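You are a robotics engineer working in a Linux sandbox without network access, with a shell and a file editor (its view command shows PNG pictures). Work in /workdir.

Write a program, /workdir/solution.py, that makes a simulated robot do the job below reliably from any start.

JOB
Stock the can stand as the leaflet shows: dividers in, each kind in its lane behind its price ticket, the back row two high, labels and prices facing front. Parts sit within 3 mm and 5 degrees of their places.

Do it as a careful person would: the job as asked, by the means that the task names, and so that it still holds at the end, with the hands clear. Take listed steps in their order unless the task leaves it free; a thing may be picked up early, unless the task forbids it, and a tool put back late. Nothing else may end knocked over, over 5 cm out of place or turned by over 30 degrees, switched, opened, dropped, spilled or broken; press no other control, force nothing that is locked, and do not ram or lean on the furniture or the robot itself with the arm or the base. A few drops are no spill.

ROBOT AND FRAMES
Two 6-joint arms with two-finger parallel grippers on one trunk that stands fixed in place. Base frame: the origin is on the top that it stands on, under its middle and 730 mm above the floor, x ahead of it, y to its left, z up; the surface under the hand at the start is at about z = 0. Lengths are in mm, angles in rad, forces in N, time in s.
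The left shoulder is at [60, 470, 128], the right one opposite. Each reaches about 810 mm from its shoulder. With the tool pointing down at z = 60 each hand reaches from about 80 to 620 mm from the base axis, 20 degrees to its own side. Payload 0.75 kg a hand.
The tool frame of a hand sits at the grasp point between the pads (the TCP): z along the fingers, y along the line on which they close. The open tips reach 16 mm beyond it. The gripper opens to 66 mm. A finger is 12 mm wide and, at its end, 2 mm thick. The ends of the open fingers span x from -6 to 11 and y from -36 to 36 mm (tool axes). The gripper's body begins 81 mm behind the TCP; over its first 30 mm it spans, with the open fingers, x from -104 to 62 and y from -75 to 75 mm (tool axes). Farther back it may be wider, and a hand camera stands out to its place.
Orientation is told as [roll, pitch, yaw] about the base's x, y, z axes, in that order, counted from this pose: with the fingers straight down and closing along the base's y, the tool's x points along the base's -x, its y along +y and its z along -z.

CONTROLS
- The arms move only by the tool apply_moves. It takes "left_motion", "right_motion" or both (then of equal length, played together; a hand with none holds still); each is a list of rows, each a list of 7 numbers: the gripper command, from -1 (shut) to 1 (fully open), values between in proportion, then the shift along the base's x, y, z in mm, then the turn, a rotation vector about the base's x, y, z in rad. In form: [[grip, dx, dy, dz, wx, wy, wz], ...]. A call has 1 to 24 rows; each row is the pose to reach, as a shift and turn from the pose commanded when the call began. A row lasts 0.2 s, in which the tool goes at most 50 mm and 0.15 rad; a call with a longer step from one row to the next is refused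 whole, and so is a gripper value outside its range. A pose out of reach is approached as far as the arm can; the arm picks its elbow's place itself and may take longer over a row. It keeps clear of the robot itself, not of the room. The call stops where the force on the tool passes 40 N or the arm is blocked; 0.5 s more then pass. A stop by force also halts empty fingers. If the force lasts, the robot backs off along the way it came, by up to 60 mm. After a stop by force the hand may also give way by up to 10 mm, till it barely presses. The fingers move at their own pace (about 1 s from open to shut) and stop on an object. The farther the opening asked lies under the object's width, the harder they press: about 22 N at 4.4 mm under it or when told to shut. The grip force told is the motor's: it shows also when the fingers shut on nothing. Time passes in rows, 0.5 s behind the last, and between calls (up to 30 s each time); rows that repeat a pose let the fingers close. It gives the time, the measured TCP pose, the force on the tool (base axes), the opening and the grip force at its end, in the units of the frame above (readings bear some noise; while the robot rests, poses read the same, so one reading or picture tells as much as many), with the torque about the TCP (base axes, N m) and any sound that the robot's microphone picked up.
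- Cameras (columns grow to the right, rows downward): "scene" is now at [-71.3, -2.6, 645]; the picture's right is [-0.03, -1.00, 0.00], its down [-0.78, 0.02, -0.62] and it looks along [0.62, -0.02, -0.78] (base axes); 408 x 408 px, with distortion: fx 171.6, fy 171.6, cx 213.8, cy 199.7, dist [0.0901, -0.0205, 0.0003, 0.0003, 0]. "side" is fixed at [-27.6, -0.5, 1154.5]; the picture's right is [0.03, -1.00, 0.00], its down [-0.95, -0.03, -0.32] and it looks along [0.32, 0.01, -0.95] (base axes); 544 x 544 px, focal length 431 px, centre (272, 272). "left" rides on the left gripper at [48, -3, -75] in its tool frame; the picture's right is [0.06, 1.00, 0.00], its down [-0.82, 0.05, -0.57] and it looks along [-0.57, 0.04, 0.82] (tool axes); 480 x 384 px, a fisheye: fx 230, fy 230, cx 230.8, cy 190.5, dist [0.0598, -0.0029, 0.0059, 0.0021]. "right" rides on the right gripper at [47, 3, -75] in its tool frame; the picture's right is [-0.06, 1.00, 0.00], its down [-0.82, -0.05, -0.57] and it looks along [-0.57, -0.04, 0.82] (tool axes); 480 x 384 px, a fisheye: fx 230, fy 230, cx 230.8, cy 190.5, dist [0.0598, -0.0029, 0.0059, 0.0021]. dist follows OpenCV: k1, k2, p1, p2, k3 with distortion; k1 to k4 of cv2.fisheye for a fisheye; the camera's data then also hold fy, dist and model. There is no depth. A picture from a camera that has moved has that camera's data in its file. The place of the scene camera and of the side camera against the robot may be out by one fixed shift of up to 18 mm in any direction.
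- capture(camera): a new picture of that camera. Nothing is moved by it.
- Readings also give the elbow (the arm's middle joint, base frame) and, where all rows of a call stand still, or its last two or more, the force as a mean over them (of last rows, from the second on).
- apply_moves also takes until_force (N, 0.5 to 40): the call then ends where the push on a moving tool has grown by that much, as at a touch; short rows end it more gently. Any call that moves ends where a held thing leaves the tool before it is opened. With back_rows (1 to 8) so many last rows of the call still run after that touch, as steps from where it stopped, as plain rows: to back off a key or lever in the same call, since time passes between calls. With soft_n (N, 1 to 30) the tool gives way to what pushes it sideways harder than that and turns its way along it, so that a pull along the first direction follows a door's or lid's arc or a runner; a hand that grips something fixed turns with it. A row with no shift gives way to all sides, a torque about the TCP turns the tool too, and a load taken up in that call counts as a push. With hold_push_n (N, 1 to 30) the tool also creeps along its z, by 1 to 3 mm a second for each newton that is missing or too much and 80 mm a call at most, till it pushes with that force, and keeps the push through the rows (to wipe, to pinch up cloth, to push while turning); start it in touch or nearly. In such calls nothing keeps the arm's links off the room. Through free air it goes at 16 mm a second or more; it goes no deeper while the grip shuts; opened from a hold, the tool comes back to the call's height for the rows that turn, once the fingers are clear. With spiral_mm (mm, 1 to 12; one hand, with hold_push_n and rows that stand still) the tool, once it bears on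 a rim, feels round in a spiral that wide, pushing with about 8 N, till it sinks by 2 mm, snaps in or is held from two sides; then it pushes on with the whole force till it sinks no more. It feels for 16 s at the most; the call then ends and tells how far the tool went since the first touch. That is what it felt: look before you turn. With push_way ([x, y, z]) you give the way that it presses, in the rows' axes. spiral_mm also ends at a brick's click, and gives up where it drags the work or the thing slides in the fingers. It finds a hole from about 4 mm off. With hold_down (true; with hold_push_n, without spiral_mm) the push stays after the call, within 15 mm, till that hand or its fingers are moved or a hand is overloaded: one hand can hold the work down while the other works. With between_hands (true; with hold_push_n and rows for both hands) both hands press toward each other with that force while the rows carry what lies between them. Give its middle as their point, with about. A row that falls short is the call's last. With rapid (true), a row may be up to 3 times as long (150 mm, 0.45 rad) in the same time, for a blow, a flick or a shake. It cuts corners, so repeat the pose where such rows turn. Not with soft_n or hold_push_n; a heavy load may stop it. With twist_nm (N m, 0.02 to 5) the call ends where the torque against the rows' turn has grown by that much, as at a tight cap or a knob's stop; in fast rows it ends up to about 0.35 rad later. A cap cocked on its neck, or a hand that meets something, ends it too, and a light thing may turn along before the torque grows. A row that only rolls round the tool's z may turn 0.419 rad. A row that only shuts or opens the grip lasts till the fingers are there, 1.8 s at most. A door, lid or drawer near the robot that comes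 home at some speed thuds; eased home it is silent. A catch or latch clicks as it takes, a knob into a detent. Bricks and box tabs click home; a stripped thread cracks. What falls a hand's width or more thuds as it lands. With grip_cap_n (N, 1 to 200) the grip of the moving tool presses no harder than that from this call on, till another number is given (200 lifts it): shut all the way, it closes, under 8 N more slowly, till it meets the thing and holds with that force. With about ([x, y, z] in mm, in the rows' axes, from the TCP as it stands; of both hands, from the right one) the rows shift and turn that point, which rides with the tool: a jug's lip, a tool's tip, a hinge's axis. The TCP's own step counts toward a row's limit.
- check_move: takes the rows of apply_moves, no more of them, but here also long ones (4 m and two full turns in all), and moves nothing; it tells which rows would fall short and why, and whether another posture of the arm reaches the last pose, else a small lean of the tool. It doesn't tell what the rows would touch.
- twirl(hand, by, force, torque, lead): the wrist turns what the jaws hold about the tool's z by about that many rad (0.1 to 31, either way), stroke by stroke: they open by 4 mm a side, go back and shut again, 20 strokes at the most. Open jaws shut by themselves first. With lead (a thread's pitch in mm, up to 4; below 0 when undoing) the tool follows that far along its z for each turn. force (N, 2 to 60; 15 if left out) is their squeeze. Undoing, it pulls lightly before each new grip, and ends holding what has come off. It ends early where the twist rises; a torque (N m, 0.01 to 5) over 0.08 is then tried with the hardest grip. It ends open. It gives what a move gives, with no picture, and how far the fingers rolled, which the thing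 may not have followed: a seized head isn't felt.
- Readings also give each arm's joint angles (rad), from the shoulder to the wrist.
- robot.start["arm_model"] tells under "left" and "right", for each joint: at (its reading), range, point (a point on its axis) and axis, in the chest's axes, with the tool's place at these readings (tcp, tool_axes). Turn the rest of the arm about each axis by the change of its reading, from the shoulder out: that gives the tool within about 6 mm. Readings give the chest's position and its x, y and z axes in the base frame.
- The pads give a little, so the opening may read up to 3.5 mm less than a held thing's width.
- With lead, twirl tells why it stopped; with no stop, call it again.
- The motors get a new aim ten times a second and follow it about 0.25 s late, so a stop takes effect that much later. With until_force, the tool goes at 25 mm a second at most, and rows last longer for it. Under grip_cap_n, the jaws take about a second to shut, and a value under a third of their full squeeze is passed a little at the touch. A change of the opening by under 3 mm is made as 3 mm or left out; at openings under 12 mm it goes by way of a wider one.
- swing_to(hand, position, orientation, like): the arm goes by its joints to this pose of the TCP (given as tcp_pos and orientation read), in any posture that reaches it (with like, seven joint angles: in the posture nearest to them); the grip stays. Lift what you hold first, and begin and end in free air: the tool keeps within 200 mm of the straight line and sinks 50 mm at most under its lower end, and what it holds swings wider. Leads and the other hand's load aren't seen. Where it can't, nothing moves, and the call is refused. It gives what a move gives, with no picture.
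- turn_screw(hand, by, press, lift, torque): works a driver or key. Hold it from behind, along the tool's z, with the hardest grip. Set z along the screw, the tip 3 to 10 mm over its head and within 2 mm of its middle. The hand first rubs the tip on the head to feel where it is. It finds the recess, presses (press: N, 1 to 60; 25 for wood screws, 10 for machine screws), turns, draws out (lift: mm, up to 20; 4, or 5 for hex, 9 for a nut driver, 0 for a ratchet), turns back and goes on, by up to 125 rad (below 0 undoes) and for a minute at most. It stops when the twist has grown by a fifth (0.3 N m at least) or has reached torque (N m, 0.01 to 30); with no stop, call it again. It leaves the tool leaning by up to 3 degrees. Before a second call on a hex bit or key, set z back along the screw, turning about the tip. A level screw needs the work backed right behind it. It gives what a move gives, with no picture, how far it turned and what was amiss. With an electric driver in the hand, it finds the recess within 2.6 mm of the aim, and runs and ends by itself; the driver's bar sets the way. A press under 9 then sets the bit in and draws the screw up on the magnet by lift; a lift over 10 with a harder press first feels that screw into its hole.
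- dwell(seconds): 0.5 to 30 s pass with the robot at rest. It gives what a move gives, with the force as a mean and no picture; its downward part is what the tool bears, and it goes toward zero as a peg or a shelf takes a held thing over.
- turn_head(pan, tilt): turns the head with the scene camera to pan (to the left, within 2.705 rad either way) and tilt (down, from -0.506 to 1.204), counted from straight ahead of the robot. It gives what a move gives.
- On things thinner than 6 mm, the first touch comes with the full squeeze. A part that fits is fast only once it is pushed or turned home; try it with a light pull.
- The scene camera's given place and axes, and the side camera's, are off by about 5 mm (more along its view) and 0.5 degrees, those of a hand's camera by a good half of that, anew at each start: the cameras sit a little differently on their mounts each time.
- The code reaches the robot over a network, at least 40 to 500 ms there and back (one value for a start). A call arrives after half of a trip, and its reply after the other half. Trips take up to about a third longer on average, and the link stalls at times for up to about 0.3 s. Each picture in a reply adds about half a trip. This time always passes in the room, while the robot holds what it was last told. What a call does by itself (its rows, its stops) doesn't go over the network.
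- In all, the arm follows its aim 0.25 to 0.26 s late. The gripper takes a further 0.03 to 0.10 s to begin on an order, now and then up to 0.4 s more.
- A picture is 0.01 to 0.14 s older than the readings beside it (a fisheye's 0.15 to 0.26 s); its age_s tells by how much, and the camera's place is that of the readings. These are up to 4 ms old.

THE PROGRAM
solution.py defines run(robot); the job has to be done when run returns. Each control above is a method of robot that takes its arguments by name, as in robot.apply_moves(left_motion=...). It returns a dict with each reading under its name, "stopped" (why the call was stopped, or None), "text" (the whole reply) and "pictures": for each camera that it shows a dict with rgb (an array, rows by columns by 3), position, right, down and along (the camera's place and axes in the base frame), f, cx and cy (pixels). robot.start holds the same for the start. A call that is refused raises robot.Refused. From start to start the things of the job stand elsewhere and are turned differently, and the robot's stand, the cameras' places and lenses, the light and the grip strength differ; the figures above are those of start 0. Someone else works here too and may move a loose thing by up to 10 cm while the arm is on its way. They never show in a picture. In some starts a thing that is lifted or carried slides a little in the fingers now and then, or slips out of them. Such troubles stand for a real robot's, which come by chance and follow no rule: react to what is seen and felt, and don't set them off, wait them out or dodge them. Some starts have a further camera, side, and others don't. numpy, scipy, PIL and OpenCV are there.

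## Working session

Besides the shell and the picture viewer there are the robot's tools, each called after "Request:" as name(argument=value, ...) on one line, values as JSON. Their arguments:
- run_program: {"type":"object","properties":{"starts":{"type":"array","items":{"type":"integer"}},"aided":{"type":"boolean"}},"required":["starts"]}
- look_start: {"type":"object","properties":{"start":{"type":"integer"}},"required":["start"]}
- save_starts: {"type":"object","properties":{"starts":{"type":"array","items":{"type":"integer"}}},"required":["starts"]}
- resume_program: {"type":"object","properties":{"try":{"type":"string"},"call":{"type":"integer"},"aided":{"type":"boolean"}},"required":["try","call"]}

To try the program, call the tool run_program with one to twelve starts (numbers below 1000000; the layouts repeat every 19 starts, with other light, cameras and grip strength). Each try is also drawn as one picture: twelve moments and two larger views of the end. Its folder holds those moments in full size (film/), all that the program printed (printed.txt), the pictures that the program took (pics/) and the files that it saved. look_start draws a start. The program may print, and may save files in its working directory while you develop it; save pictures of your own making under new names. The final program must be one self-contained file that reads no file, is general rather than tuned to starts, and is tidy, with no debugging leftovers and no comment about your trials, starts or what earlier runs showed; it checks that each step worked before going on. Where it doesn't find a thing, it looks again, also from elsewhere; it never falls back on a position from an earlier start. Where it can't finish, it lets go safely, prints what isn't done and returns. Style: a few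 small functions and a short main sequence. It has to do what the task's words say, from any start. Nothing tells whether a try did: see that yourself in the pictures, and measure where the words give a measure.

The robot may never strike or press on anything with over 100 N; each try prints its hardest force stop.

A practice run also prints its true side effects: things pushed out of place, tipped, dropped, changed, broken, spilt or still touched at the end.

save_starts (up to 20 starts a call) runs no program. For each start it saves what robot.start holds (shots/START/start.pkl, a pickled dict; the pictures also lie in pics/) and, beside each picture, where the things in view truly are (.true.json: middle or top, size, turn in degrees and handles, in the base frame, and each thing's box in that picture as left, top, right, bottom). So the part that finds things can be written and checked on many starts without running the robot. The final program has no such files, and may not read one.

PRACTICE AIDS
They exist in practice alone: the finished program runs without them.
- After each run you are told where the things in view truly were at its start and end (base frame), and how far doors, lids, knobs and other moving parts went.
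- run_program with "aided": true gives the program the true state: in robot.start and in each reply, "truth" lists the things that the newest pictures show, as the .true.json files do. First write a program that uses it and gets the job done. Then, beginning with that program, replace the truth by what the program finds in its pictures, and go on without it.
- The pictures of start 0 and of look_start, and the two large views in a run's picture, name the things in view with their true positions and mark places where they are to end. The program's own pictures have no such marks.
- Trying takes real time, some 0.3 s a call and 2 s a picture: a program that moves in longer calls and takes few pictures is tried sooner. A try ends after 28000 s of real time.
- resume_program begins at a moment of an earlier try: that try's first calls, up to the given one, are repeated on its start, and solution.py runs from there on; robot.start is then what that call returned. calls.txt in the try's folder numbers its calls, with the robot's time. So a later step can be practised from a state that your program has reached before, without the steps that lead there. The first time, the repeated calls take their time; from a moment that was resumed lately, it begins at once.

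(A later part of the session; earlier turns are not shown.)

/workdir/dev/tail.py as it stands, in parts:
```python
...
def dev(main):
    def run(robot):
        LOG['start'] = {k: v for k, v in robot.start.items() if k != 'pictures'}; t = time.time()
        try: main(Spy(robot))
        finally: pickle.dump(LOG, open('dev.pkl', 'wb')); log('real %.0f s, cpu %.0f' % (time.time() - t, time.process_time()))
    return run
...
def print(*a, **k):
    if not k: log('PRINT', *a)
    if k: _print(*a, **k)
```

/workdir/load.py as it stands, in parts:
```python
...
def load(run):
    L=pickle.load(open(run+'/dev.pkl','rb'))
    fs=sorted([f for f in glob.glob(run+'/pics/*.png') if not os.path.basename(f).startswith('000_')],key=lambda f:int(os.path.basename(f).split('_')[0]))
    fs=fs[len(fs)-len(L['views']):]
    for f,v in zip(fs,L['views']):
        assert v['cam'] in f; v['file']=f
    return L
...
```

```bash
cd /workdir && cat src/70_skills.py src/80_job.py
```

```text
# ---------------------------------------------------------------- looking at parts

def in_stand(T):
    return -5 < T[0, 3] < WALL_BACK and abs(T[1, 3]) < OUTER


def survey(scene, arms, height=200):
    """Looks over the table with these hands and notes all parts there that are not in the stand."""
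    views = []
    for arm in arms:
        arm.set_grip(OPEN)
        for ahead, y in (50, 220), (130, 220), (220, 220), (310, 230), (370, 390), (280, 400), (190, 400), (110, 390):
            travel(scene, arm, hand_pose((arm.shoulder[0] + ahead, arm.side * y, height), 0, 0))
            views.append(scene.look(arm))
    hints = [(part.shape, part.colour, part.pose) for part in scene.parts + scene.missing] + layout()
    scene.parts = [part for part in scene.parts if in_stand(part.pose) or all(part.pose[1, 3] * arm.side < -100 for arm in arms)]
    for view in views:
        view.around = [thing for thing in view.around if thing[0] is STAND or thing[0] in scene.parts]
    wanted = collections.Counter((shape, colour) for shape, colour, _ in layout())
    wanted.subtract((part.shape, part.colour) for part in scene.parts)
    for part in find_parts(views, wanted, standing, hints):
        scene.parts.append(part)
        if part.shape is CAN:
            part.pose = part.pose @ flat(0, 0, 0, label_turn(views, part.colour, part.pose, part)[0])


def leeway(part, shift):
    """How a resting part may lie off its noted pose; a slot of the stand leaves it only its own plane."""
    if part.shape is CAN:
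        return doubt((shift, shift, 0.3 if in_stand(part.pose) else 1.0), (0.1, 0.1, 0.05))
    if in_stand(part.pose):
        return doubt((0.4, 0.8, 3), (5, 0.7, 0.4)) if part.shape is TICKET else doubt((0.8, 0.4, 3), (0.4, 1.5, 0.2))
    turn = min(shift, 6.0)
    return doubt((shift, shift, 0.6), (1.2, 0.6, turn) if part.shape is DIVIDER else (0.8, 1.5, turn))


def sight(scene, view, part, shift):
    """Corrects a resting part's pose from a picture, and forgets the part if it is not there."""
    fit = relocate(view, part.shape, part.pose, leeway(part, shift), leeway(part, 9.0), part)
    hits, count = tint_counts(view, part.shape, part.colour, fit.pose, part)
    if fit.amount < 10 or fit.support < (0.36 if hits + 3 > 0.4 * count else 0.58):
        scene.forget(part)
        raise Trouble(f"the {part} is not where it was")
    part.pose = fit.pose


def inspect(scene, arm, part, grasp):
    """Looks at a part from just before its grasp, and notes where it is and which way it faces."""
    back, aside, up = HANDLING[part.shape].peek
    tips = part.pose @ grasp
    level = flat(*tips[:3, 3], heading_of(tips))
    point = carry(level, (-back, aside * np.sign(carry(inv(level), arm.shoulder)[1]), up))
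    upright = hand_pose(point, heading_of(tips), 12 * DEG)
    if part.shape is TICKET:
        heading = yaw_of(part.pose) + np.sign(carry(inv(part.pose), arm.shoulder)[1]) * -40 * DEG
        upright = hand_pose(carry(flat(*tips[:3, 3], heading), (-35, 0, 55)), heading, 15 * DEG)
    arm.set_grip(OPEN)
    travel(scene, arm, upright if part.shape is not CAN and strain(arm, upright) < 5 else moved(tips, point - tips[:3, 3]))
    view = scene.look(arm)
    sight(scene, view, part, 4.0)
    if part.shape is CAN:
        turn, match = label_turn([view], part.colour, part.pose, part)
        part.pose = flat(*part.pose[:3, 3], yaw_of(part.pose) + turn * (match > 0.5))


def squared(shape, hold):
    """A part's pose in the hand, made to lie evenly between the pads."""
    across = hold[1, :3] * (1, 1, 0) if shape is CAN else hold[1, :3].round()
    hold = pose(turn=np.cross(hold[:3, :3] @ across, (0, 1, 0))) @ hold
    hold[1, 3] = 0
    return hold


def check_hold(scene, arm):
    """Looks at the part in the hand and notes how it sits in the fingers."""
    part = arm.held
    view = scene.look(arm)
    if abs(arm.opening - HANDLING[part.shape].width + 1) > (5 if part.shape is CAN else 1.9):
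        raise Lost(f"the {part} is not in the {arm.name} hand")
    arm.hold = squared(part.shape, arm.hold)
    fit_hold(view, arm, *((0.2, 0.37) if part.shape is DIVIDER else (1.8, 0.48)))
    return view


def fit_hold(view, arm, slide, good):
    """Notes where a picture shows the held part, which can slide and turn only along the pads."""
    aside, roll = (0.8, 0.3) if arm.held.shape is CAN else (0.2, 0.1)
    near, wide = (doubt((far, aside, far), (roll, min(1.5 * far, 8), roll), inv(arm.hold)) for far in (slide, 9.0))
    fit = relocate(view, arm.held.shape.lifted, arm.tips @ arm.hold, near, wide, arm.held, good)
    if fit.support > 0.35:
        arm.hold = inv(arm.tips) @ fit.pose


def watch(scene, arm):
    """Has the other hand see how the part sits lengthwise, which the holding hand's own camera cannot."""
    helper = scene.other(arm)
    if helper.parked:
        helper.set_grip(OPEN)
        route(scene, helper, hand_pose((50, arm.tips[1, 3] + helper.side * 205, 160), -helper.side * 80 * DEG, 25 * DEG))
    fit_hold(scene.look(helper), arm, 3.0, 0.6)


# ---------------------------------------------------------------- taking and putting

def take(scene, arm, part, grasp):
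    """Grips a part and lifts it out of whatever it stands in."""
    handling = HANDLING[part.shape]
    above = part.shape.shell[:, 2].max() - grasp[2, 3] + 12
    travel(scene, arm, raised(part.pose @ grasp, above))
    sight(scene, scene.look(arm), part, 1.5)
    tips = flat(*part.pose[:3, 3], yaw_of(part.pose)) @ grasp
    tips[:3, 3] = (part.pose @ grasp)[:3, 3]
    arm.set_grip(handling.opening)
    arm.settle(raised(tips, above), 2.0)
    arm.glide(tips, pace=12.0)
    arm.settle(tips, 1.2)
    arm.set_grip(SHUT)
    arm.held, arm.hold = part, inv(arm.tips) @ part.pose
    arm.glide(raised(arm.tips, clear_height(scene, part, part.pose, 25) + 8), pace=12.0)
    check_hold(scene, arm)


def clear_height(scene, part, T, least=0):
    """How far above T a part is clear of the things around it."""
    return next(h for h in range(least, 400, 3) if scene.clearance(carry(raised(T, h), part.shape.shell), part) > 5.5)


def line_up(scene, arm, goal, within):
    """Brings the part in the hand to just above a pose, by sight."""
    arm.glide(raised(goal, 7) @ inv(arm.hold), pace=12.0)
    check_hold(scene, arm)
    arm.settle(raised(goal, 6.5), within, arm.hold)


def height_over(arm, T):
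    return (arm.tips @ arm.hold - T)[2, 3]


def press(arm, *goals):
    """Moves the part in the hand through poses, as far as it goes."""
    arm.glide(*[goal @ inv(arm.hold) for goal in goals], pace=6.0, free=False)


def to_and_fro(way, reaches):
    return [np.outer(np.interp(range(1, 23), (0, 6, 17, 22), (0, reach, -reach, 0)), way) for reach in reaches]


def circles(radii):
    turn, rise = np.arange(23) * 0.42, np.interp(range(23), (0, 4, 19, 22), (0.3, 1, 1, 0))
    return [radius * rise[:, None] * np.column_stack([np.cos(turn), np.sin(turn)]) for radius in radii]


def work_down(arm, goal, sways, depth=4.0):
    """Shifts the part in the hand over a pose and sways it down to that height; tells whether it got there."""
    shift = (goal - arm.tips @ arm.hold)[:2, 3]
    for sway in sways:
        arm.feel(shift, sway * (1 if sway[0] @ shift >= 0 else -1), depth)
        shift = np.zeros(2)
        if height_over(arm, goal) < 0:
            return True
    return False


def enter_slot(scene, arm, rim, across):
    """Lowers the part onto the mouth of its slot and feels to both sides; tells whether it sank in."""
    line_up(scene, arm, rim, 1.0)
    arm.dip(max(2.5, height_over(arm, rim) - 1.5))
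    return work_down(arm, raised(rim, -3.2), to_and_fro(across, (1.5, 1.5, 2.2, 3.0, 3.5)))


def seat_ticket(scene, arm, target):
    """Enters the slot with the nearer corner first, and works the ticket down along the slot's nearer end."""
    near = np.sign(arm.shoulder[1])
    corner = pose((0, 25 * near, 0))
    tipped = target @ corner @ pose(turn=(-7 * DEG * near, 0, 0)) @ inv(corner)
    if enter_slot(scene, arm, moved(tipped, (0, -3 * near, LIP_TOP - target[2, 3])), (1, 0)):
        work_down(arm, moved(target, (0, 2 * near, 6)), to_and_fro((0, 1), (1.0, 1.0, 1.5, 2.0, 2.5)))


def seat_divider(scene, arm, target):
    """Enters the gap in the middle rail clear of the back wall, slides to that wall, and goes down along it."""
    watch(scene, arm)
    if enter_slot(scene, arm, moved(target, (-7, 0, RAIL_TOP - target[2, 3])), (0, 1)):
        for x, z in (-6, 38), (2, 33), (1, -4):
            press(arm, moved(target, (x, 0, z)))


def seat_can(scene, arm, target):
    over = raised(target, clear_height(scene, arm.held, target))
    arm.glide(over @ inv(arm.hold), pace=12.0)
    arm.settle(over, 1.5, arm.hold)
    line_up(scene, arm, target, 0.9)
    for _ in range(2):
        if height_over(arm, target) > 1.2:
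            arm.dip(height_over(arm, target) + 2, free=False)


def put(scene, arm, target):
    """Carries the part in the hand to a target, sets it down or into its slot, and lets go."""
    part = arm.held
    over = moved(target, (-7, 0, 100)) if part.shape is DIVIDER else raised(target, clear_height(scene, part, target) + 16)
    for _ in range(5):
        try:
            route(scene, arm, over @ inv(arm.hold))
            check_hold(scene, arm)
            {CAN: seat_can, TICKET: seat_ticket, DIVIDER: seat_divider}[part.shape](scene, arm, target)
            if height_over(arm, target) < (3 if part.shape is CAN else 7):
                break
        except Lost:
            raise
        except Trouble as trouble:
            print(trouble)
        arm.glide(raised(arm.tips, clear_height(scene, part, arm.tips @ arm.hold, 15)), pace=12.0)
    else:
        raise Trouble(f"the {part} does not go into its place")
    let_go(arm, target)


def let_go(arm, target):
    """Opens the fingers and draws them up and off the part."""
    part, arm.held, T = arm.held, None, arm.tips @ arm.hold
    part.pose = flat(*T[:2, 3], target[2, 3], yaw_of(T)) if part.shape is CAN else target
    arm.set_grip(HANDLING[part.shape].opening)
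    top = carry(part.pose, part.shape.shell)[:, 2].max()
    arm.glide(raised(arm.tips, top + 14 - arm.tips[2, 3]), pace=12.0)


# ---------------------------------------------------------------- the job

def layout():
    """Shape, colour and place of each part, in the leaflet's order."""
    lanes = [(colour, (1.5 - lane) * PITCH) for lane, colour in enumerate(("blue", "yellow", "red", "green"))]
    front, back = (LIP_BACK + RAIL_FRONT) / 2, (RAIL_BACK + WALL_FRONT) / 2
    places = [(DIVIDER, "white", flat((LIP_BACK + WALL_FRONT) / 2, y, 8)) for y in (-PITCH, 0, PITCH)]
    places += [(TICKET, colour, flat(TICKET_SLOT, y, 13.3)) for colour, y in lanes]
    for x, z in (back, BACK_FLOOR), (front, FRONT_FLOOR), (back, BACK_FLOOR + CAN_HEIGHT):
        places += [(CAN, colour, flat(x, y, z)) for colour, y in lanes]
    return places


def is_at(part, place):
    miss = gap(part.pose, place)
    return np.hypot(*miss[:2]) < 2.0 and miss[2] > -2.5 and np.linalg.norm(miss[3:]) < 3.2 * DEG


def loose(scene, shape, colour):
    return [part for part in scene.parts if (part.shape, part.colour, part.placed) == (shape, colour, False)]


def bring(scene, parts, place):
    """Brings one of the parts to the place, by way of a stopover where that is needed, and sees that it is there."""
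    for _ in range(5):
        part, arm, grasp, target = plan(scene, parts, place)
        known = part.pose
        inspect(scene, arm, part, grasp)
        if abs(wrap(yaw_of(part.pose) - yaw_of(known))) < 8 * DEG:
            take(scene, arm, part, grasp)
            put(scene, arm, target)
            inspect(scene, arm, part, grasp)
            parts, part.placed = [part], is_at(part, place)
            if part.placed:
                return
    raise Trouble(f"the {part} is not in its place")


def withdraw(scene):
    """Frees both hands after a mishap and takes them up."""
    for arm in scene.arms:
        if arm.held:
            scene.forget(arm.held)
            arm.held = None
        if not arm.parked:
            arm.set_grip(max(arm.grip, min(OPEN, arm.opening + 10)))
            arm.glide(raised(arm.tips, np.clip(170 - arm.tips[2, 3], 10, 70)), pace=12.0)


def stock(scene, shape, colour, place):
    for height in 170, 220, 150, None:
        try:
            if not loose(scene, shape, colour):
                raise Trouble(f"no {colour} {shape.name} was found")
            return bring(scene, loose(scene, shape, colour), place)
        except Trouble as trouble:
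            print(trouble)
            withdraw(scene)
            if not height:
                raise
            survey(scene, scene.arms, height)
```

```bash
cd /workdir && cat dev/tail.py dev/m2.py dev/m3.py && cat lg load.py t41.py mklab.py
```

```text
# ================= dev logging
import pickle, time, sys, os
np.set_printoptions(precision=1, suppress=True, linewidth=170)
LOG = dict(views=[], moves=[]); LF = open('dev.txt', 'w'); CLOCK = [0, 0]
def log(*a): print(f'[{CLOCK[1]} {CLOCK[0]:.0f}s]', *a, file=LF, flush=True)
def d6(v): return np.r_[v[:3], np.degrees(v[3:])]
class Spy:
    def __init__(s, r): s.r = r; s.start = r.start; s.Refused = r.Refused; s.truth = r.start.get('truth')
    def __getattr__(s, n):
        def f(**k):
            r = getattr(s.r, n)(**k); CLOCK[1] += 1; CLOCK[0] = r.get('clock', CLOCK[0]); s.truth = r.get('truth', s.truth)
            if n == 'capture':
                p = r['pictures'][k['camera']]; LOG['views'].append(dict(pic={a: b for a, b in p.items() if a != 'rgb'}, cam=k['camera'], truth=r.get('truth'), call=CLOCK[1], fits=[]))
            else:
                s.last = r
                if r.get('stopped') or any(w in r['text'] for w in ('sound', 'short', 'heard', 'left the')): log('TEXT', [l for l in r['text'].split('\n') if not l.startswith(('left_', 'right_', 'chest', 'head', 'clock')) and 'allow a turn' not in l])
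            return r
        return f
_look, _locate, _command, _capture = Scene.look, locate, Arm.command, Scene.capture
def shape_name(s): return {id(STAND): 'STAND', id(CAN): 'CAN', id(DIVIDER): 'DIVIDER', id(TICKET): 'TICKET'}.get(id(s), 'FINGERS')
def capture(self, camera):
    v = _capture(self, camera); v.rec = LOG['views'][-1]; v.rec['pose'] = v.pose
    v.rec['around'] = [(shape_name(s), P, g, getattr(k, 'colour', None)) for k, s, P, g in v.around]
    return v
def look(self, arm, *a, **k):
    before = arm.tips; v = _look(self, arm, *a, **k)
    v.rec.update(pose=v.pose, mount=arm.mount, opening=arm.opening, state=self.state.copy(), q=arm.q, held=arm.held and (shape_name(arm.held.shape), arm.hold, arm.held.colour))
    log('look', arm.name, 'sure' if v.sure else 'UNSURE', 'sup %.2f amt %.0f' % (v.fit.support, v.fit.amount), 'bias', d6(six(arm.bias)), 'jump', d6(gap(before, arm.tips)))
    return v
def locate(view, shape, prior, spread, *a, **k):
    f = _locate(view, shape, prior, spread, *a, **k)
    if hasattr(view, 'rec'): view.rec['fits'].append(dict(shape=shape_name(shape), cam=view.pose, prior=prior, spread=spread, pose=f.pose, support=f.support, amount=f.amount))
    return f
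def command(self, aims, *a, **k):
    q0, lag0 = self.q, self.aim - self.q
    try: _command(self, aims, *a, **k)
    finally: LOG['moves'].append(dict(arm=self.name, q0=q0, lag0=lag0, aims=aims, q=self.q, held=self.held is not None, call=CLOCK[1], opening=self.opening, force=self.robot.last[self.name + '_contact_force']))
_glide = Arm.glide
def glide(self, *goals, **k):
    _glide(self, *goals, **k); log('  glide', self.name, goals[-1][:3, 3], 'miss', d6(gap(goals[-1], self.tips)), 'op %.1f' % self.opening, 'F', self.robot.last[self.name + '_contact_force'])
Scene.look, Scene.capture, Arm.command, Arm.glide = look, capture, command, glide
def dev(main):
    def run(robot):
        LOG['start'] = {k: v for k, v in robot.start.items() if k != 'pictures'}; t = time.time()
        try: main(Spy(robot))
        finally: pickle.dump(LOG, open('dev.pkl', 'wb')); log('real %.0f s, cpu %.0f' % (time.time() - t, time.process_time()))
    return run
def truth_near(scene, part):
    base = flat(*scene.state[:2], 0, scene.state[2]); c = carry(part.pose, (0, 0, {CAN: 44, DIVIDER: 45, TICKET: 20}[part.shape]))
    ts = [(np.linalg.norm(carry(base, t['centre']) - c), i, t) for i, t in enumerate(scene.robot.truth or [])]
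    if not ts or min(ts)[0] > 30: return ''
    t = min(ts)[2]; return 'TRUE %s yaw %d tilt %d z %s' % (np.array(t['centre']), t['yaw'] + 90, t['tilt'], t['foot_top_z'][0])
def wrapped(name, after=None, before=None):
    f = globals()[name]
    def g(*a, **k):
        if before: before(*a, **k)
        r = f(*a, **k)
        if after: after(r, *a, **k)
        return r
    globals()[name] = g
SC = []
wrapped('plan', after=lambda r, sc, *a: log('PLAN', r[0], r[1].name, 'head %.0f tilt %.0f' % (heading_of(r[2]) / DEG, np.arccos(-r[2][2, 2]) / DEG), 'from', d6(six(r[0].pose))[[0, 1, 2, 5]], 'to', d6(six(r[3]))[[0, 1, 2, 5]]))
_relocate = relocate
def relocate(view, *a):
    f = _relocate(view, *a); fs = view.rec['fits']
    if fs[-1]['pose'] is not f.pose: fs[-2:] = fs[-1], fs[-2]
    elif len(fs) > 1 and fs[-2]['prior'] is fs[-1]['prior']: log(' WIDE fit wins over %.2f' % fs[-2]['support'])
    return f
_sight0 = sight
def sight(sc, view, part, *a):
    ok = False
    try: _sight0(sc, view, part, *a); ok = True
    finally: _sight(ok, view, part)
def _sight(r, view, part, *a):
    f = view.rec['fits'][-1]; log(' sight', part, r, 'sup %.2f amt %.0f' % (f['support'], f['amount']), 'tint', tint_counts(view, part.shape, part.colour, f['pose'], part), 'pose', d6(six(f['pose'])), 'step', d6(gap(f['prior'], f['pose'])), truth_near(SC[0], part))
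def _hold(r, sc, arm):
    f = LOG['views'][-1]['fits'][-1]
    log(' hold', 'sup %.2f amt %.0f op %.1f' % (f['support'], f['amount'], arm.opening), 'step', d6(gap(inv(arm.tips) @ f['prior'], inv(arm.tips) @ f['pose'])), 'pose', d6(six(arm.tips @ arm.hold)), truth_near(sc, Part(arm.held.shape, '', arm.tips @ arm.hold)))
wrapped('check_hold', after=_hold); wrapped('watch', after=_hold, before=lambda *a: log('WATCH'))
wrapped('label_turn', after=lambda r, *a: log(' label %.0f match %.2f' % (r[0] / DEG, r[1])))
wrapped('survey', after=lambda r, sc, *a: [log(' found', p, '%.2f' % p.score, d6(six(p.pose))[[0, 1, 2, 5]]) for p in sc.parts if not p.placed])
for n in 'take', 'put', 'let_go': wrapped(n, before=lambda *a, n=n: log(n.upper()))
def spy_move(name):
    f = getattr(Arm, name)
    def g(self, *a, **k):
        P = self.hold if self.held else np.eye(4); b = self.tips @ P; f(self, *a, **k)
        log('  ' + name, np.round(np.r_[a[0], np.abs(a[1]).max(), a[2]] if name == 'feel' else a[0], 1), 'did', d6(gap(b, self.tips @ P)), 'at', d6(six(self.tips @ P))[:6 if self.held else 3], 'Fz', self.robot.last[self.name + '_contact_force'][2])
    setattr(Arm, name, g)
for n in 'nudge', 'dip', 'feel': spy_move(n)
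wrapped('enter_slot', after=lambda r, sc, arm, *a: log('ENTER', arm.held, r))
wrapped('work_down', after=lambda r, arm, *a: log('WORK', r))
_print = print
def print(*a, **k):
    if not k: log('PRINT', *a)
    if k: _print(*a, **k)
FIRST, LAST = 0, 19
def main(robot):
    scene = Scene(robot); SC.append(scene); find_stand(scene)
    for arm in scene.arms: calibrate_arm(scene, arm)
    survey(scene, scene.arms)
    try:
        fails = 0
        for shape, colour, place in layout()[FIRST:LAST]:
            log('=====', colour, shape.name)
            try: stock(scene, shape, colour, place)
            except Trouble as t:
                log('TROUBLE', t); fails += 1
                if fails == 2: break
        for arm in scene.arms: park(scene, arm)
    finally:
        LOG['state'] = scene.state; LOG['parts'] = [(p.shape.name, p.colour, p.pose, p.placed) for p in scene.parts]
run = dev(main)
def main(robot):
    scene = Scene(robot); SC.append(scene); find_stand(scene)
    for arm in scene.arms: calibrate_arm(scene, arm)
    survey(scene, scene.arms); L = layout(); LOG['pecks'] = []; rng = np.random.default_rng(int(abs(robot.start['right_tcp_pos'][0]) * 10))
    try:
        for lane in 0, 1, 2, 3:
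            shape, colour, place = L[7 + lane]; log('=====', colour)
            try:
                part, arm, grasp, target = plan(scene, loose(scene, shape, colour), place)
                if target is not place: continue
                inspect(scene, arm, part, grasp); take(scene, arm, part, grasp); put(scene, arm, target); inspect(scene, arm, part, grasp)
                lower = part; lower.placed = True; top = raised(place, 88); first = lower.pose
                part, arm, grasp, target = plan(scene, loose(scene, shape, colour), top)
                if target is not top: continue
                inspect(scene, arm, part, grasp); take(scene, arm, part, grasp)
                route(scene, arm, raised(top, 22) @ inv(arm.hold)); sight(scene, check_hold(scene, arm), lower, 1.0); arm.ease = True
                for trial in range(24):
                    c = CLOCK[1]; V = trial % 4; lean, along = [(0, -0.4), (3, -1.2), (5, -1.6), (-3, 0.2)][V]
                    h = heading_of(arm.tips); ahead, left = np.array([np.cos(h), np.sin(h), 0]), np.array([-np.sin(h), np.cos(h), 0])
                    jit = rng.normal(0, 0.5, 2)
                    def goal(): return moved(flat(*lower.pose[:2, 3], 142 + 0.42 * abs(lean)), np.r_[(along + jit[0]) * ahead + (0.3 + jit[1]) * left, lean * DEG * left])
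                    arm.glide(raised(goal(), 6) @ inv(arm.hold), pace=12.0); view = check_hold(scene, arm); sight(scene, view, lower, 1.0)
                    rim = flat(*lower.pose[:2, 3], 141); hov = CLOCK[1]
                    arm.settle(raised(goal(), 4.5), 0.7, arm.hold); off = (arm.tips @ arm.hold - rim)[:3, 3]
                    arm.dip(height_over(arm, rim) + 5.0, free=False); mid = (arm.tips @ arm.hold - rim)[:3, 3]
                    view = check_hold(scene, arm); end2 = (arm.tips @ arm.hold - rim)[:3, 3]; T = arm.tips @ arm.hold
                    arm.held = None; part.pose = T; arm.set_grip(60.0); view = scene.look(arm)
                    fit = locate(view, CAN, T, doubt((2, 2, 2), (3, 3, 0.05), pose((0, 0, 30))), part, draws=1500); part.pose = fit.pose
                    free = gap(rim, fit.pose); tilt = np.hypot(*free[3:5]) / DEG
                    log('TRIAL', colour, V, 'from', off, 'mid', mid, 'seen', end2, 'free', d6(free), 'sup %.2f' % fit.support, 'low', (lower.pose - first)[:2, 3], truth_near(scene, part))
                    LOG['pecks'].append(dict(colour=colour, arm=arm.name, V=V, off=off, mid=mid, seen=end2, free=free, held=gap(rim, T), low=(lower.pose - first)[:2, 3], heading=h, hov=hov, call=CLOCK[1], tilt=tilt, reach=np.linalg.norm(arm.wrist(arm.tips))))
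                    if trial > 14 and tilt < 1.5: break
                    arm.settle(flat(*fit.pose[:2, 3], 138, yaw_of(fit.pose)) @ grasp, 1.5)
                    arm.set_grip(SHUT); arm.held, arm.hold = part, inv(arm.tips) @ part.pose
                    arm.glide(raised(arm.tips, 14), pace=12.0); check_hold(scene, arm)
                arm.ease = False; arm.held = part; arm.hold = inv(arm.tips) @ part.pose; part.pose = flat(*part.pose[:3, 3]); arm.held = None
                arm.glide(raised(arm.tips, 42), pace=12.0); part.placed = True
            except Trouble as t:
                log('TROUBLE', t); break
    finally:
        LOG['state'] = scene.state
run = dev(main)
#!/bin/bash
# lg run from to [exclude regex] [width]
awk -F'[][ ]' -v a=$2 -v b=$3 '$2>=a && $2<=b' runs/$1/dev.txt | grep -Ev "${4:-look}" | sed -E 's/ +/ /g; s/\[ /[/g; s/ [0-9]+s\]/]/' | cut -c1-${5:-150}
import pickle,glob,cv2,numpy as np,os
import core
from core import *
np.set_printoptions(precision=1,suppress=True,linewidth=170)
SH=dict(STAND=STAND,CAN=CAN,DIVIDER=DIVIDER,TICKET=TICKET)
def load(run):
    L=pickle.load(open(run+'/dev.pkl','rb'))
    fs=sorted([f for f in glob.glob(run+'/pics/*.png') if not os.path.basename(f).startswith('000_')],key=lambda f:int(os.path.basename(f).split('_')[0]))
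    fs=fs[len(fs)-len(L['views']):]
    for f,v in zip(fs,L['views']):
        assert v['cam'] in f; v['file']=f
    return L
def view(rec):
    p=dict(rec['pic']); p['rgb']=cv2.imread(rec['file'])[...,::-1].copy()
    v=View(p)
    if rec.get('pose') is not None: v.pose=rec['pose']
    v.around=[((k,i),SH[s],P,g) if s!="STAND" else (STAND,STAND,P,g) for i,(s,P,g,k) in enumerate(rec["around"]) if s in SH]
    if 'mount' in rec:
        v.in_hand=[('arm',finger_shape(rec['opening']),inv(rec['mount']),1.5)]
        if rec.get('held'): v.in_hand.append(('held',SH[rec['held'][0]],inv(rec['mount'])@rec['held'][1],2.0))
    v.rec=rec
    return v
def draw(v,items,scale=2,flip=True,text=None):
    im=cv2.resize(v.rgb[...,::-1],None,fx=scale,fy=scale,interpolation=cv2.INTER_CUBIC)
    for shape,T,col in items:
        s=shape.edges(v.eye(T))[:,0]
        for u in v.pixels(T,s):
            x,y=((u+.5)*scale-.5).round().astype(int)
            if 0<=x<im.shape[1] and 0<=y<im.shape[0]: im[y,x]=col
    if flip and v.fisheye: im=im[::-1,::-1].copy()
    if text: cv2.putText(im,text,(3,14),cv2.FONT_HERSHEY_SIMPLEX,0.5,(0,255,255),1)
    return im
KINDS={'herring can':'blue','pineapple can':'yellow','tomato paste can':'red','baked beans can':'green'}
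def truth_parts(truth,base):
    out=[]
    for t in truth:
        n=t['name']; m=np.array(t['centre'],float); yaw=np.radians(t['yaw']+90)
        if n=='divider': s,k,h=DIVIDER,'white',45
        elif 'ticket' in n: s,k,h=TICKET,n.split()[0],20
        else: s,k,h=CAN,KINDS[n],44
        out.append((s,k,base@flat(m[0],m[1],m[2]-h,yaw)))
    return out
def base_of(state): return flat(state[0],state[1],0,state[2])
RUNS=['runs/007_start1','runs/007_start9']+[f'runs/008_start{s}' for s in (0,4,10,14,5,7)]
def all_truth(L):
    d={}
    for r in L['views']:
        for t in r['truth'] or []: d[(t['name'],)+tuple(t['centre'])]=t
    return list(d.values())
def true_base(L):
    """base->stand from the true places of seated dividers/tickets"""
    b=base_of(L['state']); xs,ys=[],[]
    for t in all_truth(L):
        c=carry(b,t['centre'])
        if t['name']=='divider' and t['foot_top_z'][0]==8 and t['tilt']==0 and abs(c[0]-91)<9 and abs(c[1])<80:
            ys.append(t['centre'][1]-round(c[1]/PITCH)*PITCH); xs.append(t['centre'][0]-92)
    return flat(-max(xs),-np.median(ys))
from load import *
import sys
P=[]
for run in sorted(glob.glob(f'runs/{sys.argv[1]}_*')):
    L=pickle.load(open(run+'/dev.pkl','rb'))
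    for p in L['pecks']: p['run']=run[-2:]; P.append(p)
import itertools
for k,g in itertools.groupby(P,lambda p:(p['run'],p['colour'],p['arm'])):
    g=list(g); print(k,'reach %.0f head %.0f'%(g[0]['reach'],g[0]['heading']/DEG),''.join('N' if p['seen'][2]<-2 else 'h' if p['seen'][2]<-.5 else '.' for p in g),'low',g[0]['low'],g[-1]['low'],'drift',np.mean([(p['mid']-p['off'])[:2] for p in g],0),'z',np.sort([p['seen'][2] for p in g])[[0,-1]])
for e in 0,1:
    g=[p for p in P if p['ease']==e]; d=np.array([(p['mid']-p['off'])[:2] for p in g]); o=np.array([p['off'] for p in g])
    print(e,len(g),'nest',np.mean([p['seen'][2]<-2 for p in g]),'off',o.mean(0),o.std(0),'drift',d.mean(0),d.std(0),'calls',np.mean([p['call']-p['hov'] for p in g]))
print(np.histogram([p['seen'][2] for p in P],np.arange(-4.5,3,0.5))[0])
im=np.full((600,1200,3),255,np.uint8)
for i,key in enumerate(('off','mid')):
    for r in 1,2,3: cv2.circle(im,(300+600*i,300),r*80,(200,200,200))
    for p in P:
        R=flat(0,0,0,-p['heading'])[:2,:2]; x,y=R@p[key][:2]; z=p['seen'][2]
        cv2.circle(im,(int(300+600*i-y*80),int(300-x*80)),4,(0,160,0) if z<-2 else (0,160,255) if z<-.5 else (0,0,220),-1)
cv2.imwrite('v/a.png',im)
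from load import *
from mont import mont
def gather(run):
    L=load(run); base=base_of(L['state']); P=truth_parts(all_truth(L),base)
    F=[Part(SH[n.upper()],c,T) for n,c,T in pickle.load(open('found.pkl','rb'))[run]]
    for s,k,W in P:
        d=[p for p in F if p.shape is s and p.colour==k and np.linalg.norm(p.pose[:2,3]-W[:2,3])<14]
        if not d: F.append(Part(s,k,W)); d=F[-1:]
        if s is CAN: d[0].pose=flat(*d[0].pose[:3,3],yaw_of(W)-L['state'][2]); d[0].known=True
    out=[]
    for r in L['views']:
        if 'mount' not in r: continue
        v=view(r); v.around+=[(p,p.shape,p.pose,2.5) for p in F]
        for i,p in enumerate(F):
            if not hasattr(p,'known'): continue
            f=locate(v,CAN,p.pose,doubt((2,2,0.7),(.2,.2,.01)),p)
            if f.amount>30 and f.support>0.45: out.append((run,i,p.colour,v,f.pose,p))
    return out
def build(D):
    LAB={}
    for c in HUES:
        B=[label_bands(v,T,p) for run,i,k,v,T,p in D if k==c]
        l=np.array([b[0] for b in B]); w=np.array([b[1] for b in B])**2
        m=(l*w).sum(0)/(w.sum(0)+1e-6)
        for _ in range(3):
            ww=w/(1+((l-m)/0.08)**2); m=(l*ww).sum(0)/(ww.sum(0)+1e-5)
        blank=np.median(m[:,np.r_[75:115,245:272]],1,keepdims=True); m=np.where(w.sum(0)>1e-3,m-blank,0)
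        m=(m+np.roll(m,1,1)*.7+np.roll(m,-1,1)*.7)[:,::3]/2.4
        lo,hi=m.min(),m.max(); u=(hi-lo)/9; z=round(-lo/u)
        LAB[c]=[''.join(str(int(np.clip(round(x/u)+z,0,9))) for x in row) for row in m]
    return LAB
if __name__=='__main__':
    D=[x for run in RUNS for x in gather(run)]
    LAB=build(D)
    for c in LAB: print(c); print('\n'.join(LAB[c]))
    pickle.dump(LAB,open('lab.pkl','wb'))
    core.LABELS=LAB
    for c in HUES:
        E=np.array([(*label_turn([v],k,T,p),label_bands(v,T,p)[1].sum()) for run,i,k,v,T,p in D if k==c]); E[:,0]/=DEG
        for lo,hi in (0.5,4),(4,15),(15,1e9):
            e=E[(E[:,2]>lo)&(E[:,2]<hi)]; g=e[e[:,1]>.6]
            print(c,lo,len(e),len(g),'bad',(abs(g[:,0])>8).sum(),'med',np.median(abs(g[:,0])).round(1),'p90',np.percentile(abs(g[:,0]),90).round(1) if len(g) else 0,'match %.2f'%np.median(e[:,1]))
```

View /workdir/start0/pics/000_side.png

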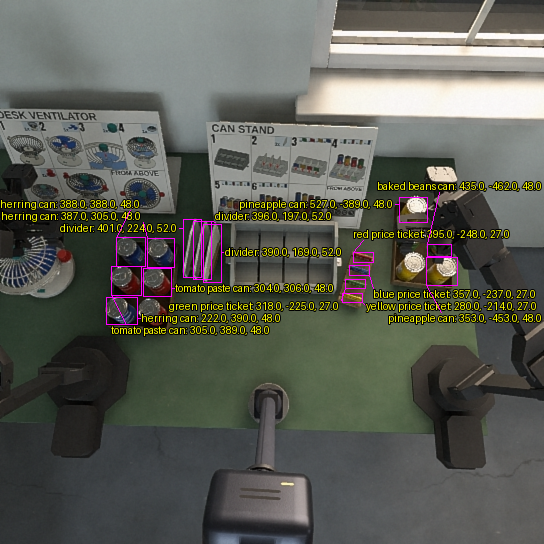

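```bash
cd /workdir && cat t9.py && cat > t45.py <<'E'
from load import *
P=[]
for run in sorted(glob.glob('runs/023_*')):
    L=pickle.load(open(run+'/dev.pkl','rb'))
    for p in L['pecks']: p['run']=run[-2:]; P.append(p)
print(P[0].keys())
m=np.array([p['mid'][2] for p in P]); s=np.array([p['seen'][2] for p in P]); o=np.array([p['off'][2] for p in P])
e=np.arange(-6,4,1.)
print('rows mid z',e)
print(np.histogram2d(m,s,[e,e])[0].astype(int))
print('off z',o.mean(),o.std())
E
python3 t45.py; ./lg 023_start1 300 345 xxx 190 | head -70
```

```text
# offline dry run of the planner on all layouts
from load import *
import types,time,sys
LAY=pickle.load(open('layouts.pkl','rb'))
def mk(s):
    base,P=LAY[s]; st=pickle.load(open(f'shots/{s}/start.pkl','rb')); sc=Scene(types.SimpleNamespace(start=st)); sc.state[:2]=base[:2,3]
    sc.parts=[Part(SH[n],k,T) for n,k,T in P]
    def get(k): return [p for p in sc.parts if p.shape is CAN and p.colour==k]
    b,r,y,g=map(get,('blue','red','yellow','green'))
    def add(k,a,b_,c,yaw): sc.parts.append(Part(CAN,k,flat(*(a.pose+b_.pose-c.pose)[:3,3],yaw)))
    b.sort(key=lambda p:p.pose[0,3]); r.sort(key=lambda p:-p.pose[1,3]); y.sort(key=lambda p:p.pose[0,3]); g.sort(key=lambda p:p.pose[0,3])
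    add('red',b[0],r[1],r[0],yaw_of(r[1].pose)+.3); add('yellow',y[0],y[1],g[1],yaw_of(y[0].pose)-.3); add('green',g[0],y[1],g[1],yaw_of(g[0].pose)+.3)
    return sc
if __name__=='__main__':
  for s in map(int,sys.argv[1:]) if len(sys.argv)>1 else LAY:
    sc=mk(s); out=[]; t=time.time()
    for shape,colour,place in layout():
        ch=None; o=colour[0]+shape.name[0]
        for i in range(4):
            parts=[p for p in sc.parts if (p.shape,p.colour,p.placed)==(shape,colour,False)]
            try: part,arm,grasp,target=plan(sc,[ch] if ch else parts,place)
            except Trouble: o+=' FAIL'; part=ch or parts[0]; part.pose=place; break
            o+=':%s%.0f/%.0f'%(arm.name[0].upper(),heading_of(grasp)/DEG,np.degrees(np.arccos(-grasp[2,2]))); part.pose=target; ch=part
            if target is place: break
        part.placed=True; out.append(o)
    print(s,'%.0fs'%(time.time()-t),*out)
dict_keys(['colour', 'arm', 'ease', 'off', 'mid', 'end', 'seen', 'low', 'heading', 'hov', 'call', 'tilt', 'reach', 'run'])
rows mid z [-6. -5. -4. -3. -2. -1.  0.  1.  2.  3.]
[[ 0  0  0  0  0  0  0  0  0]
 [ 0  0  0  0  0  0  0  0  0]
 [ 0  0  5  2  0  0  0  0  0]
 [ 0  0  1 13 10  0  0  0  0]
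 [ 0  0  1  8 12  1  0  0  0]
 [ 0  0  0  0  0 12 10  1  0]
 [ 0  0  0  0  0  3 35 13  0]
 [ 0  0  0  1  0  0  8 48  0]
 [ 0  0  0  0  0  0  0  4  0]]
off z 6.387221770022734 1.9704830142847134
[300] look right sure sup 0.87 amt 475 bias [-0. 0.2 0.2 -0. -0.1 -0.1] jump [-0.6 -0. -0.3 0. 0. -0. ]
[300] sight yellow can True sup 0.72 amt 94 tint [69 72] pose [131.8 35.1 52.8 -0. -0. 0. ] step [0. 0.4 -0.1 -0. -0. 0. ] TRUE [427. 5. 97.] yaw -1 tilt 0 z 53.0
[300] label -1 match 0.52
[300] PLAN yellow can right head 45 tilt 35 from [-65.3 -377.6 5.1 61. ] to [131.4 34.1 140.9 0. ]
[301] glide right [-48.9 -435.2 115.1] miss [0.6 -1.3 -0.6 0. 0. 0.1] op 65.9 F [-4.2, 3.1, -1.4]
[302] look right sure sup 0.55 amt 58 bias [-0.1 0. -0.2 0. -0.1 -0. ] jump [0.3 0.2 0.3 0. 0. -0. ]
[302] sight yellow can True sup 0.65 amt 93 tint [61 72] pose [-66. -375.3 3.8 -0.2 -0. 61. ] step [-0.8 2.3 -1.3 0. 0. -0. ] 
[302] label -54 match 0.45
[302] TAKE
[303] glide right [-66. -375.3 103.8] miss [-0.2 -0.5 -0.1 -0.1 -0.3 -0.2] op 65.9 F [5.5, -3.0, 0.1]
[304] look right UNSURE sup 0.57 amt 38 bias [0. 0. 0. 0. -0. -0.] jump [0.3 0.5 -0.6 -0. 0.1 -0.1]
[304] sight yellow can True sup 0.65 amt 115 tint [56 60] pose [-65.4 -376.8 3.6 0.1 0. 61. ] step [0.7 -1.5 -0.2 0. 0. -0. ] 
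[306] glide right [-65.3 -376.9 66.6] miss [-0.5 0.3 -0.6 0.2 0.2 0.1] op 61.9 F [0.0, -0.1, 3.7]
[308] glide right [-65.6 -376.3 98.8] miss [2.3 -1.3 1. -0.3 -0.2 -0.2] op 51.8 F [1.8, 0.4, -6.9]
[309] look right UNSURE sup 0.61 amt 10 bias [-0. 0. 0. 0. 0. -0.] jump [0.4 0.4 -0.1 0. 0.1 -0. ]
[309] hold sup 0.77 amt 136 op 51.8 step [-0.5 -0.4 -0.5 0.2 0. -0.1] pose [-62.5 -377.8 38.2 -0.2 0. 60.8] 
[310] glide right [131.7 34.5 224.3] miss [-1. 1.6 -1.4 -0.1 -0. 0.2] op 51.8 F [-6.0, -9.5, -6.5]
[311] look right sure sup 0.89 amt 95 bias [-0.5 0.2 -0.4 -0.1 -0.1 -0.1] jump [-0.3 0.5 0.6 0.1 -0. 0.1]
[311] hold sup 0.72 amt 135 op 51.8 step [0.4 -0.2 -0.5 0.2 0.1 -0.1] pose [129.6 35.8 162.3 -0.1 0. 0.3] 
[311] sight yellow can True sup 0.85 amt 33 tint [9 14] pose [131.2 34.6 52.8 0. -0. -1. ] step [-0.6 -0.5 -0. 0. -0. -0. ] TRUE [427. 5. 97.] yaw -1 tilt 0 z 53.0
[311] FIRST [-0.6 -0.5 -0. ]
[312] glide right [131.9 35.4 209.2] miss [0.9 0.9 -0.4 -0.2 -0.1 -0.1] op 51.8 F [7.8, 11.3, 1.2]
[313] look right sure sup 0.88 amt 117 bias [-0.3 0.2 -0.4 -0. -0.1 -0.1] jump [-0.3 -0.1 -0.2 0. 0. -0. ]
[313] hold sup 0.71 amt 135 op 51.8 step [-0. -0.2 0.2 0.2 0.1 -0.1] pose [132. 35.4 147.2 -0.2 0. -0.1] 
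[313] sight yellow can True sup 0.88 amt 43 tint [26 29] pose [131.1 34.7 52.8 0. -0. -1. ] step [-0.1 0.1 0. -0. -0. -0. ] TRUE [427. 5. 97.] yaw -1 tilt 0 z 53.0
[314] nudge [-0.8 -0.6] did [-2.6 -2.2 -4.6 -0.5 0.7 -0. ] at [129.3 33.2 142.6 -0.7 0.7 -0.2] Fz -3.9
[315] dip -3.5 did [-0.9 -1.3 4.6 0.1 -0.1 0.1] at [128.4 31.9 147.2 -0.6 0.5 -0.1] Fz -4.9
[316] nudge [2.2 2.4] did [3.7 2.1 2.8 0.7 -0.8 -0.1] at [132.2 33.9 150. 0.1 -0.2 -0.2] Fz -3.7
[317] nudge [-0.9 0.7] did [-1.6 2.7 1.2 0.5 0.2 0.6] at [130.6 36.6 151.2 0.6 -0. 0.4] Fz -1.3
[318] dip 3.4 did [0.7 -0. -7.6 -0.6 0.4 -0.1] at [131.3 36.6 143.7 -0. 0.3 0.3] Fz -5.8
[319] nudge [-0.2 -1.6] did [-0.5 -2.7 -1.6 -0.5 0.3 -0.5] at [130.8 33.8 142.1 -0.6 0.6 -0.1] Fz -2.1
[320] dip -3.9 did [0.4 0.3 3.7 0.3 -0.2 -0. ] at [131.2 34.1 145.8 -0.2 0.4 -0.2] Fz -5.9
[321] dip 10.3 did [1.6 -0.5 -3.6 -0.5 -0.2 0.1] at [132.8 33.6 142.2 -0.7 0.2 -0.1] Fz 2.1
[322] dip 5.2 did [-0.1 0.2 -0. -0. 0. 0. ] at [132.7 33.8 142.2 -0.7 0.2 -0.1] Fz 2.1
[323] look right sure sup 0.87 amt 127 bias [-0.3 0.3 -0.3 -0. -0.1 -0.1] jump [0. 0.1 -0.2 0.1 0. 0. ]
[323] hold sup 0.74 amt 136 op 51.8 step [-0.6 -0.4 0.2 0.3 -0.4 -0.2] pose [133.2 34.3 142.2 -0.4 -0.1 -0.1] 
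[323] TRIAL yellow 0 from [0.2 -0.6 4.8] mid [1.8 -1.1 1.2] to [1.7 -0.9 1.2] seen [2.2 -0.4 1.2] calls 12 low [-0.7 -0.4]
[324] dip -10 did [-1.2 -0.4 14.1 1.2 -0.6 -0. ] at [132.1 33.9 156.3 0.8 -0.7 -0.1] Fz 1.6
[325] glide right [131.5 35.2 209.2] miss [-0.2 0.6 2.7 0.5 -0.4 0.1] op 51.8 F [-6.2, -8.7, -5.3]
[326] look right sure sup 0.88 amt 111 bias [-0.2 0.2 -0.3 -0. -0. -0.1] jump [-0.1 0.1 -0.1 0. 0.1 -0. ]
[326] hold sup 0.68 amt 135 op 51.8 step [0.4 -0.3 -0. 0.2 0.3 -0.1] pose [130.8 35.8 150.3 0.3 0. 0.1] 
[326] sight yellow can True sup 0.88 amt 42 tint [22 25] pose [131.1 34.6 52.8 -0. -0. -1. ] step [0. -0.1 0. -0. -0. -0. ] TRUE [427. 5. 97.] yaw -1 tilt 0 z 53.0
[327] nudge [0.2 -1. ] did [0.9 0.1 0.4 -0.2 -0.1 -0.1] at [131.7 35.9 150.7 0.1 -0.1 0. ] Fz -6.0
[328] dip 3.0 did [0.5 0.5 0.2 0.1 -0.1 0.1] at [132.2 36.4 150.9 0.2 -0.1 0.2] Fz 0.0
[329] dip 3.2 did [-0.1 0.1 -2.9 -0.1 0.1 -0. ] at [132. 36.5 148. 0.1 -0. 0.1] Fz -3.0
[330] nudge [-0.8 -1.6] did [-1.4 -2.1 -2.1 -0.6 0.4 -0.5] at [130.6 34.5 146. -0.6 0.3 -0.4] Fz -5.1
[331] dip 10.5 did [0.6 1. -6.8 -0.4 0.3 -0. ] at [131.3 35.5 139.1 -0.9 0.6 -0.4] Fz 2.2
[332] dip 2.1 did [0.3 0.2 -0.3 0. -0.1 -0.1] at [131.6 35.7 138.8 -0.9 0.5 -0.5] Fz 2.6
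[333] look right sure sup 0.87 amt 134 bias [-0.3 0.3 -0.3 -0. -0.1 -0.1] jump [0. 0.2 -0.1 0.1 -0. 0.1]
[333] hold sup 0.74 amt 136 op 51.8 step [-0.3 -0.3 0. 0.2 -0.2 -0.2] pose [131.9 36.1 138.8 -0.7 0.3 -0.4] 
[333] TRIAL yellow 0 from [-0.5 -0.2 5. ] mid [0.2 0.8 -1.9] to [0.5 1. -2.2] seen [0.8 1.5 -2.2] calls 9 low [-0.7 -0.5]
[334] dip -10 did [-2.1 -0.1 15.1 1.1 -0.6 0.4] at [129.7 36. 153.9 0.4 -0.3 -0. ] Fz -2.8
[335] glide right [131.6 35.1 209.2] miss [-0.5 -0.3 0.9 0.4 -0.1 -0.2] op 51.8 F [-5.4, -5.5, -3.4]
[336] look right sure sup 0.89 amt 120 bias [-0.1 0.2 -0.2 -0. -0. -0.1] jump [0.2 -0.1 -0.3 0. 0.1 0. ]
[336] hold sup 0.67 amt 135 op 51.8 step [0.3 -0.3 -0.1 0.2 0.2 -0.1] pose [130.4 34.5 148.5 0.3 0.2 -0.1] 
[336] sight yellow can True sup 0.92 amt 40 tint [27 29] pose [131.1 34.6 52.8 -0. -0. -1. ] step [-0. -0. 0. -0. -0. -0.] TRUE [427. 5. 97.] yaw -1 tilt 0 z 53.0
[337] dip 13.0 did [0.6 0.6 -7.2 -0.7 0.3 0. ] at [131. 35.1 141.3 -0.4 0.5 -0.1] Fz 2.1
[338] dip 4.3 did [0.4 0.4 -0.2 0. -0. 0. ] at [131.4 35.5 141.1 -0.4 0.5 -0.1] Fz -0.8
[339] look right sure sup 0.88 amt 129 bias [-0.2 0.1 -0.2 0. -0. -0.1] jump [0.3 0.2 -0.1 0.1 -0. 0. ]
[339] hold sup 0.74 amt 136 op 51.8 step [1. -0.4 -1.1 0.3 1.3 -0.2] pose [130.8 34.6 141.3 -1.3 1.3 -0.1] 
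[339] TRIAL yellow 1 from [-0.6 -0.1 7.5] mid [-0.1 0.5 0.3] to [0.3 0.9 0.1] seen [-0.3 0. 0.3] calls 5 low [-0.7 -0.5]
[340] dip -10 did [-0.4 -0.5 11.8 0.9 -0.7 0. ] at [130.4 34.1 153.1 -0.5 0.6 -0.1] Fz -3.4
[341] glide right [131.7 35.3 209. ] miss [-0.3 -0.3 2. 0.1 0. 0.3] op 51.8 F [6.2, 7.8, -0.4]
[342] look right sure sup 0.89 amt 105 bias [-0.1 0.1 -0.2 -0. -0. -0.1] jump [-0.1 0.2 0.3 0.1 0. -0. ]
[342] hold sup 0.70 amt 136 op 51.8 step [0.4 -0.3 -0.3 0.2 0.2 -0.2] pose [130.3 34.3 150.3 0.1 0.2 0.3] 
[342] sight yellow can True sup 0.89 amt 41 tint [22 25] pose [131. 34.7 52.8 -0. -0. -1. ] step [-0. 0.1 0. -0. -0. -0. ] TRUE [427. 5. 97.] yaw -1 tilt 0 z 53.0
[343] nudge [0.6 0.3] did [2.2 1.6 2.4 0.7 -0.4 -0.5] at [132.5 36. 152.6 0.7 -0.2 -0.2] Fz -0.1
[344] dip 4.5 did [-1.4 -1. -10.5 -1.2 0.9 0.1] at [131.1 35. 142.1 -0.4 0.7 -0.2] Fz -2.2
[345] dip -3.9 did [0.3 0.3 5.8 0.5 -0.4 -0. ] at [131.4 35.2 148. 0.1 0.3 -0.2] Fz -2.1
```

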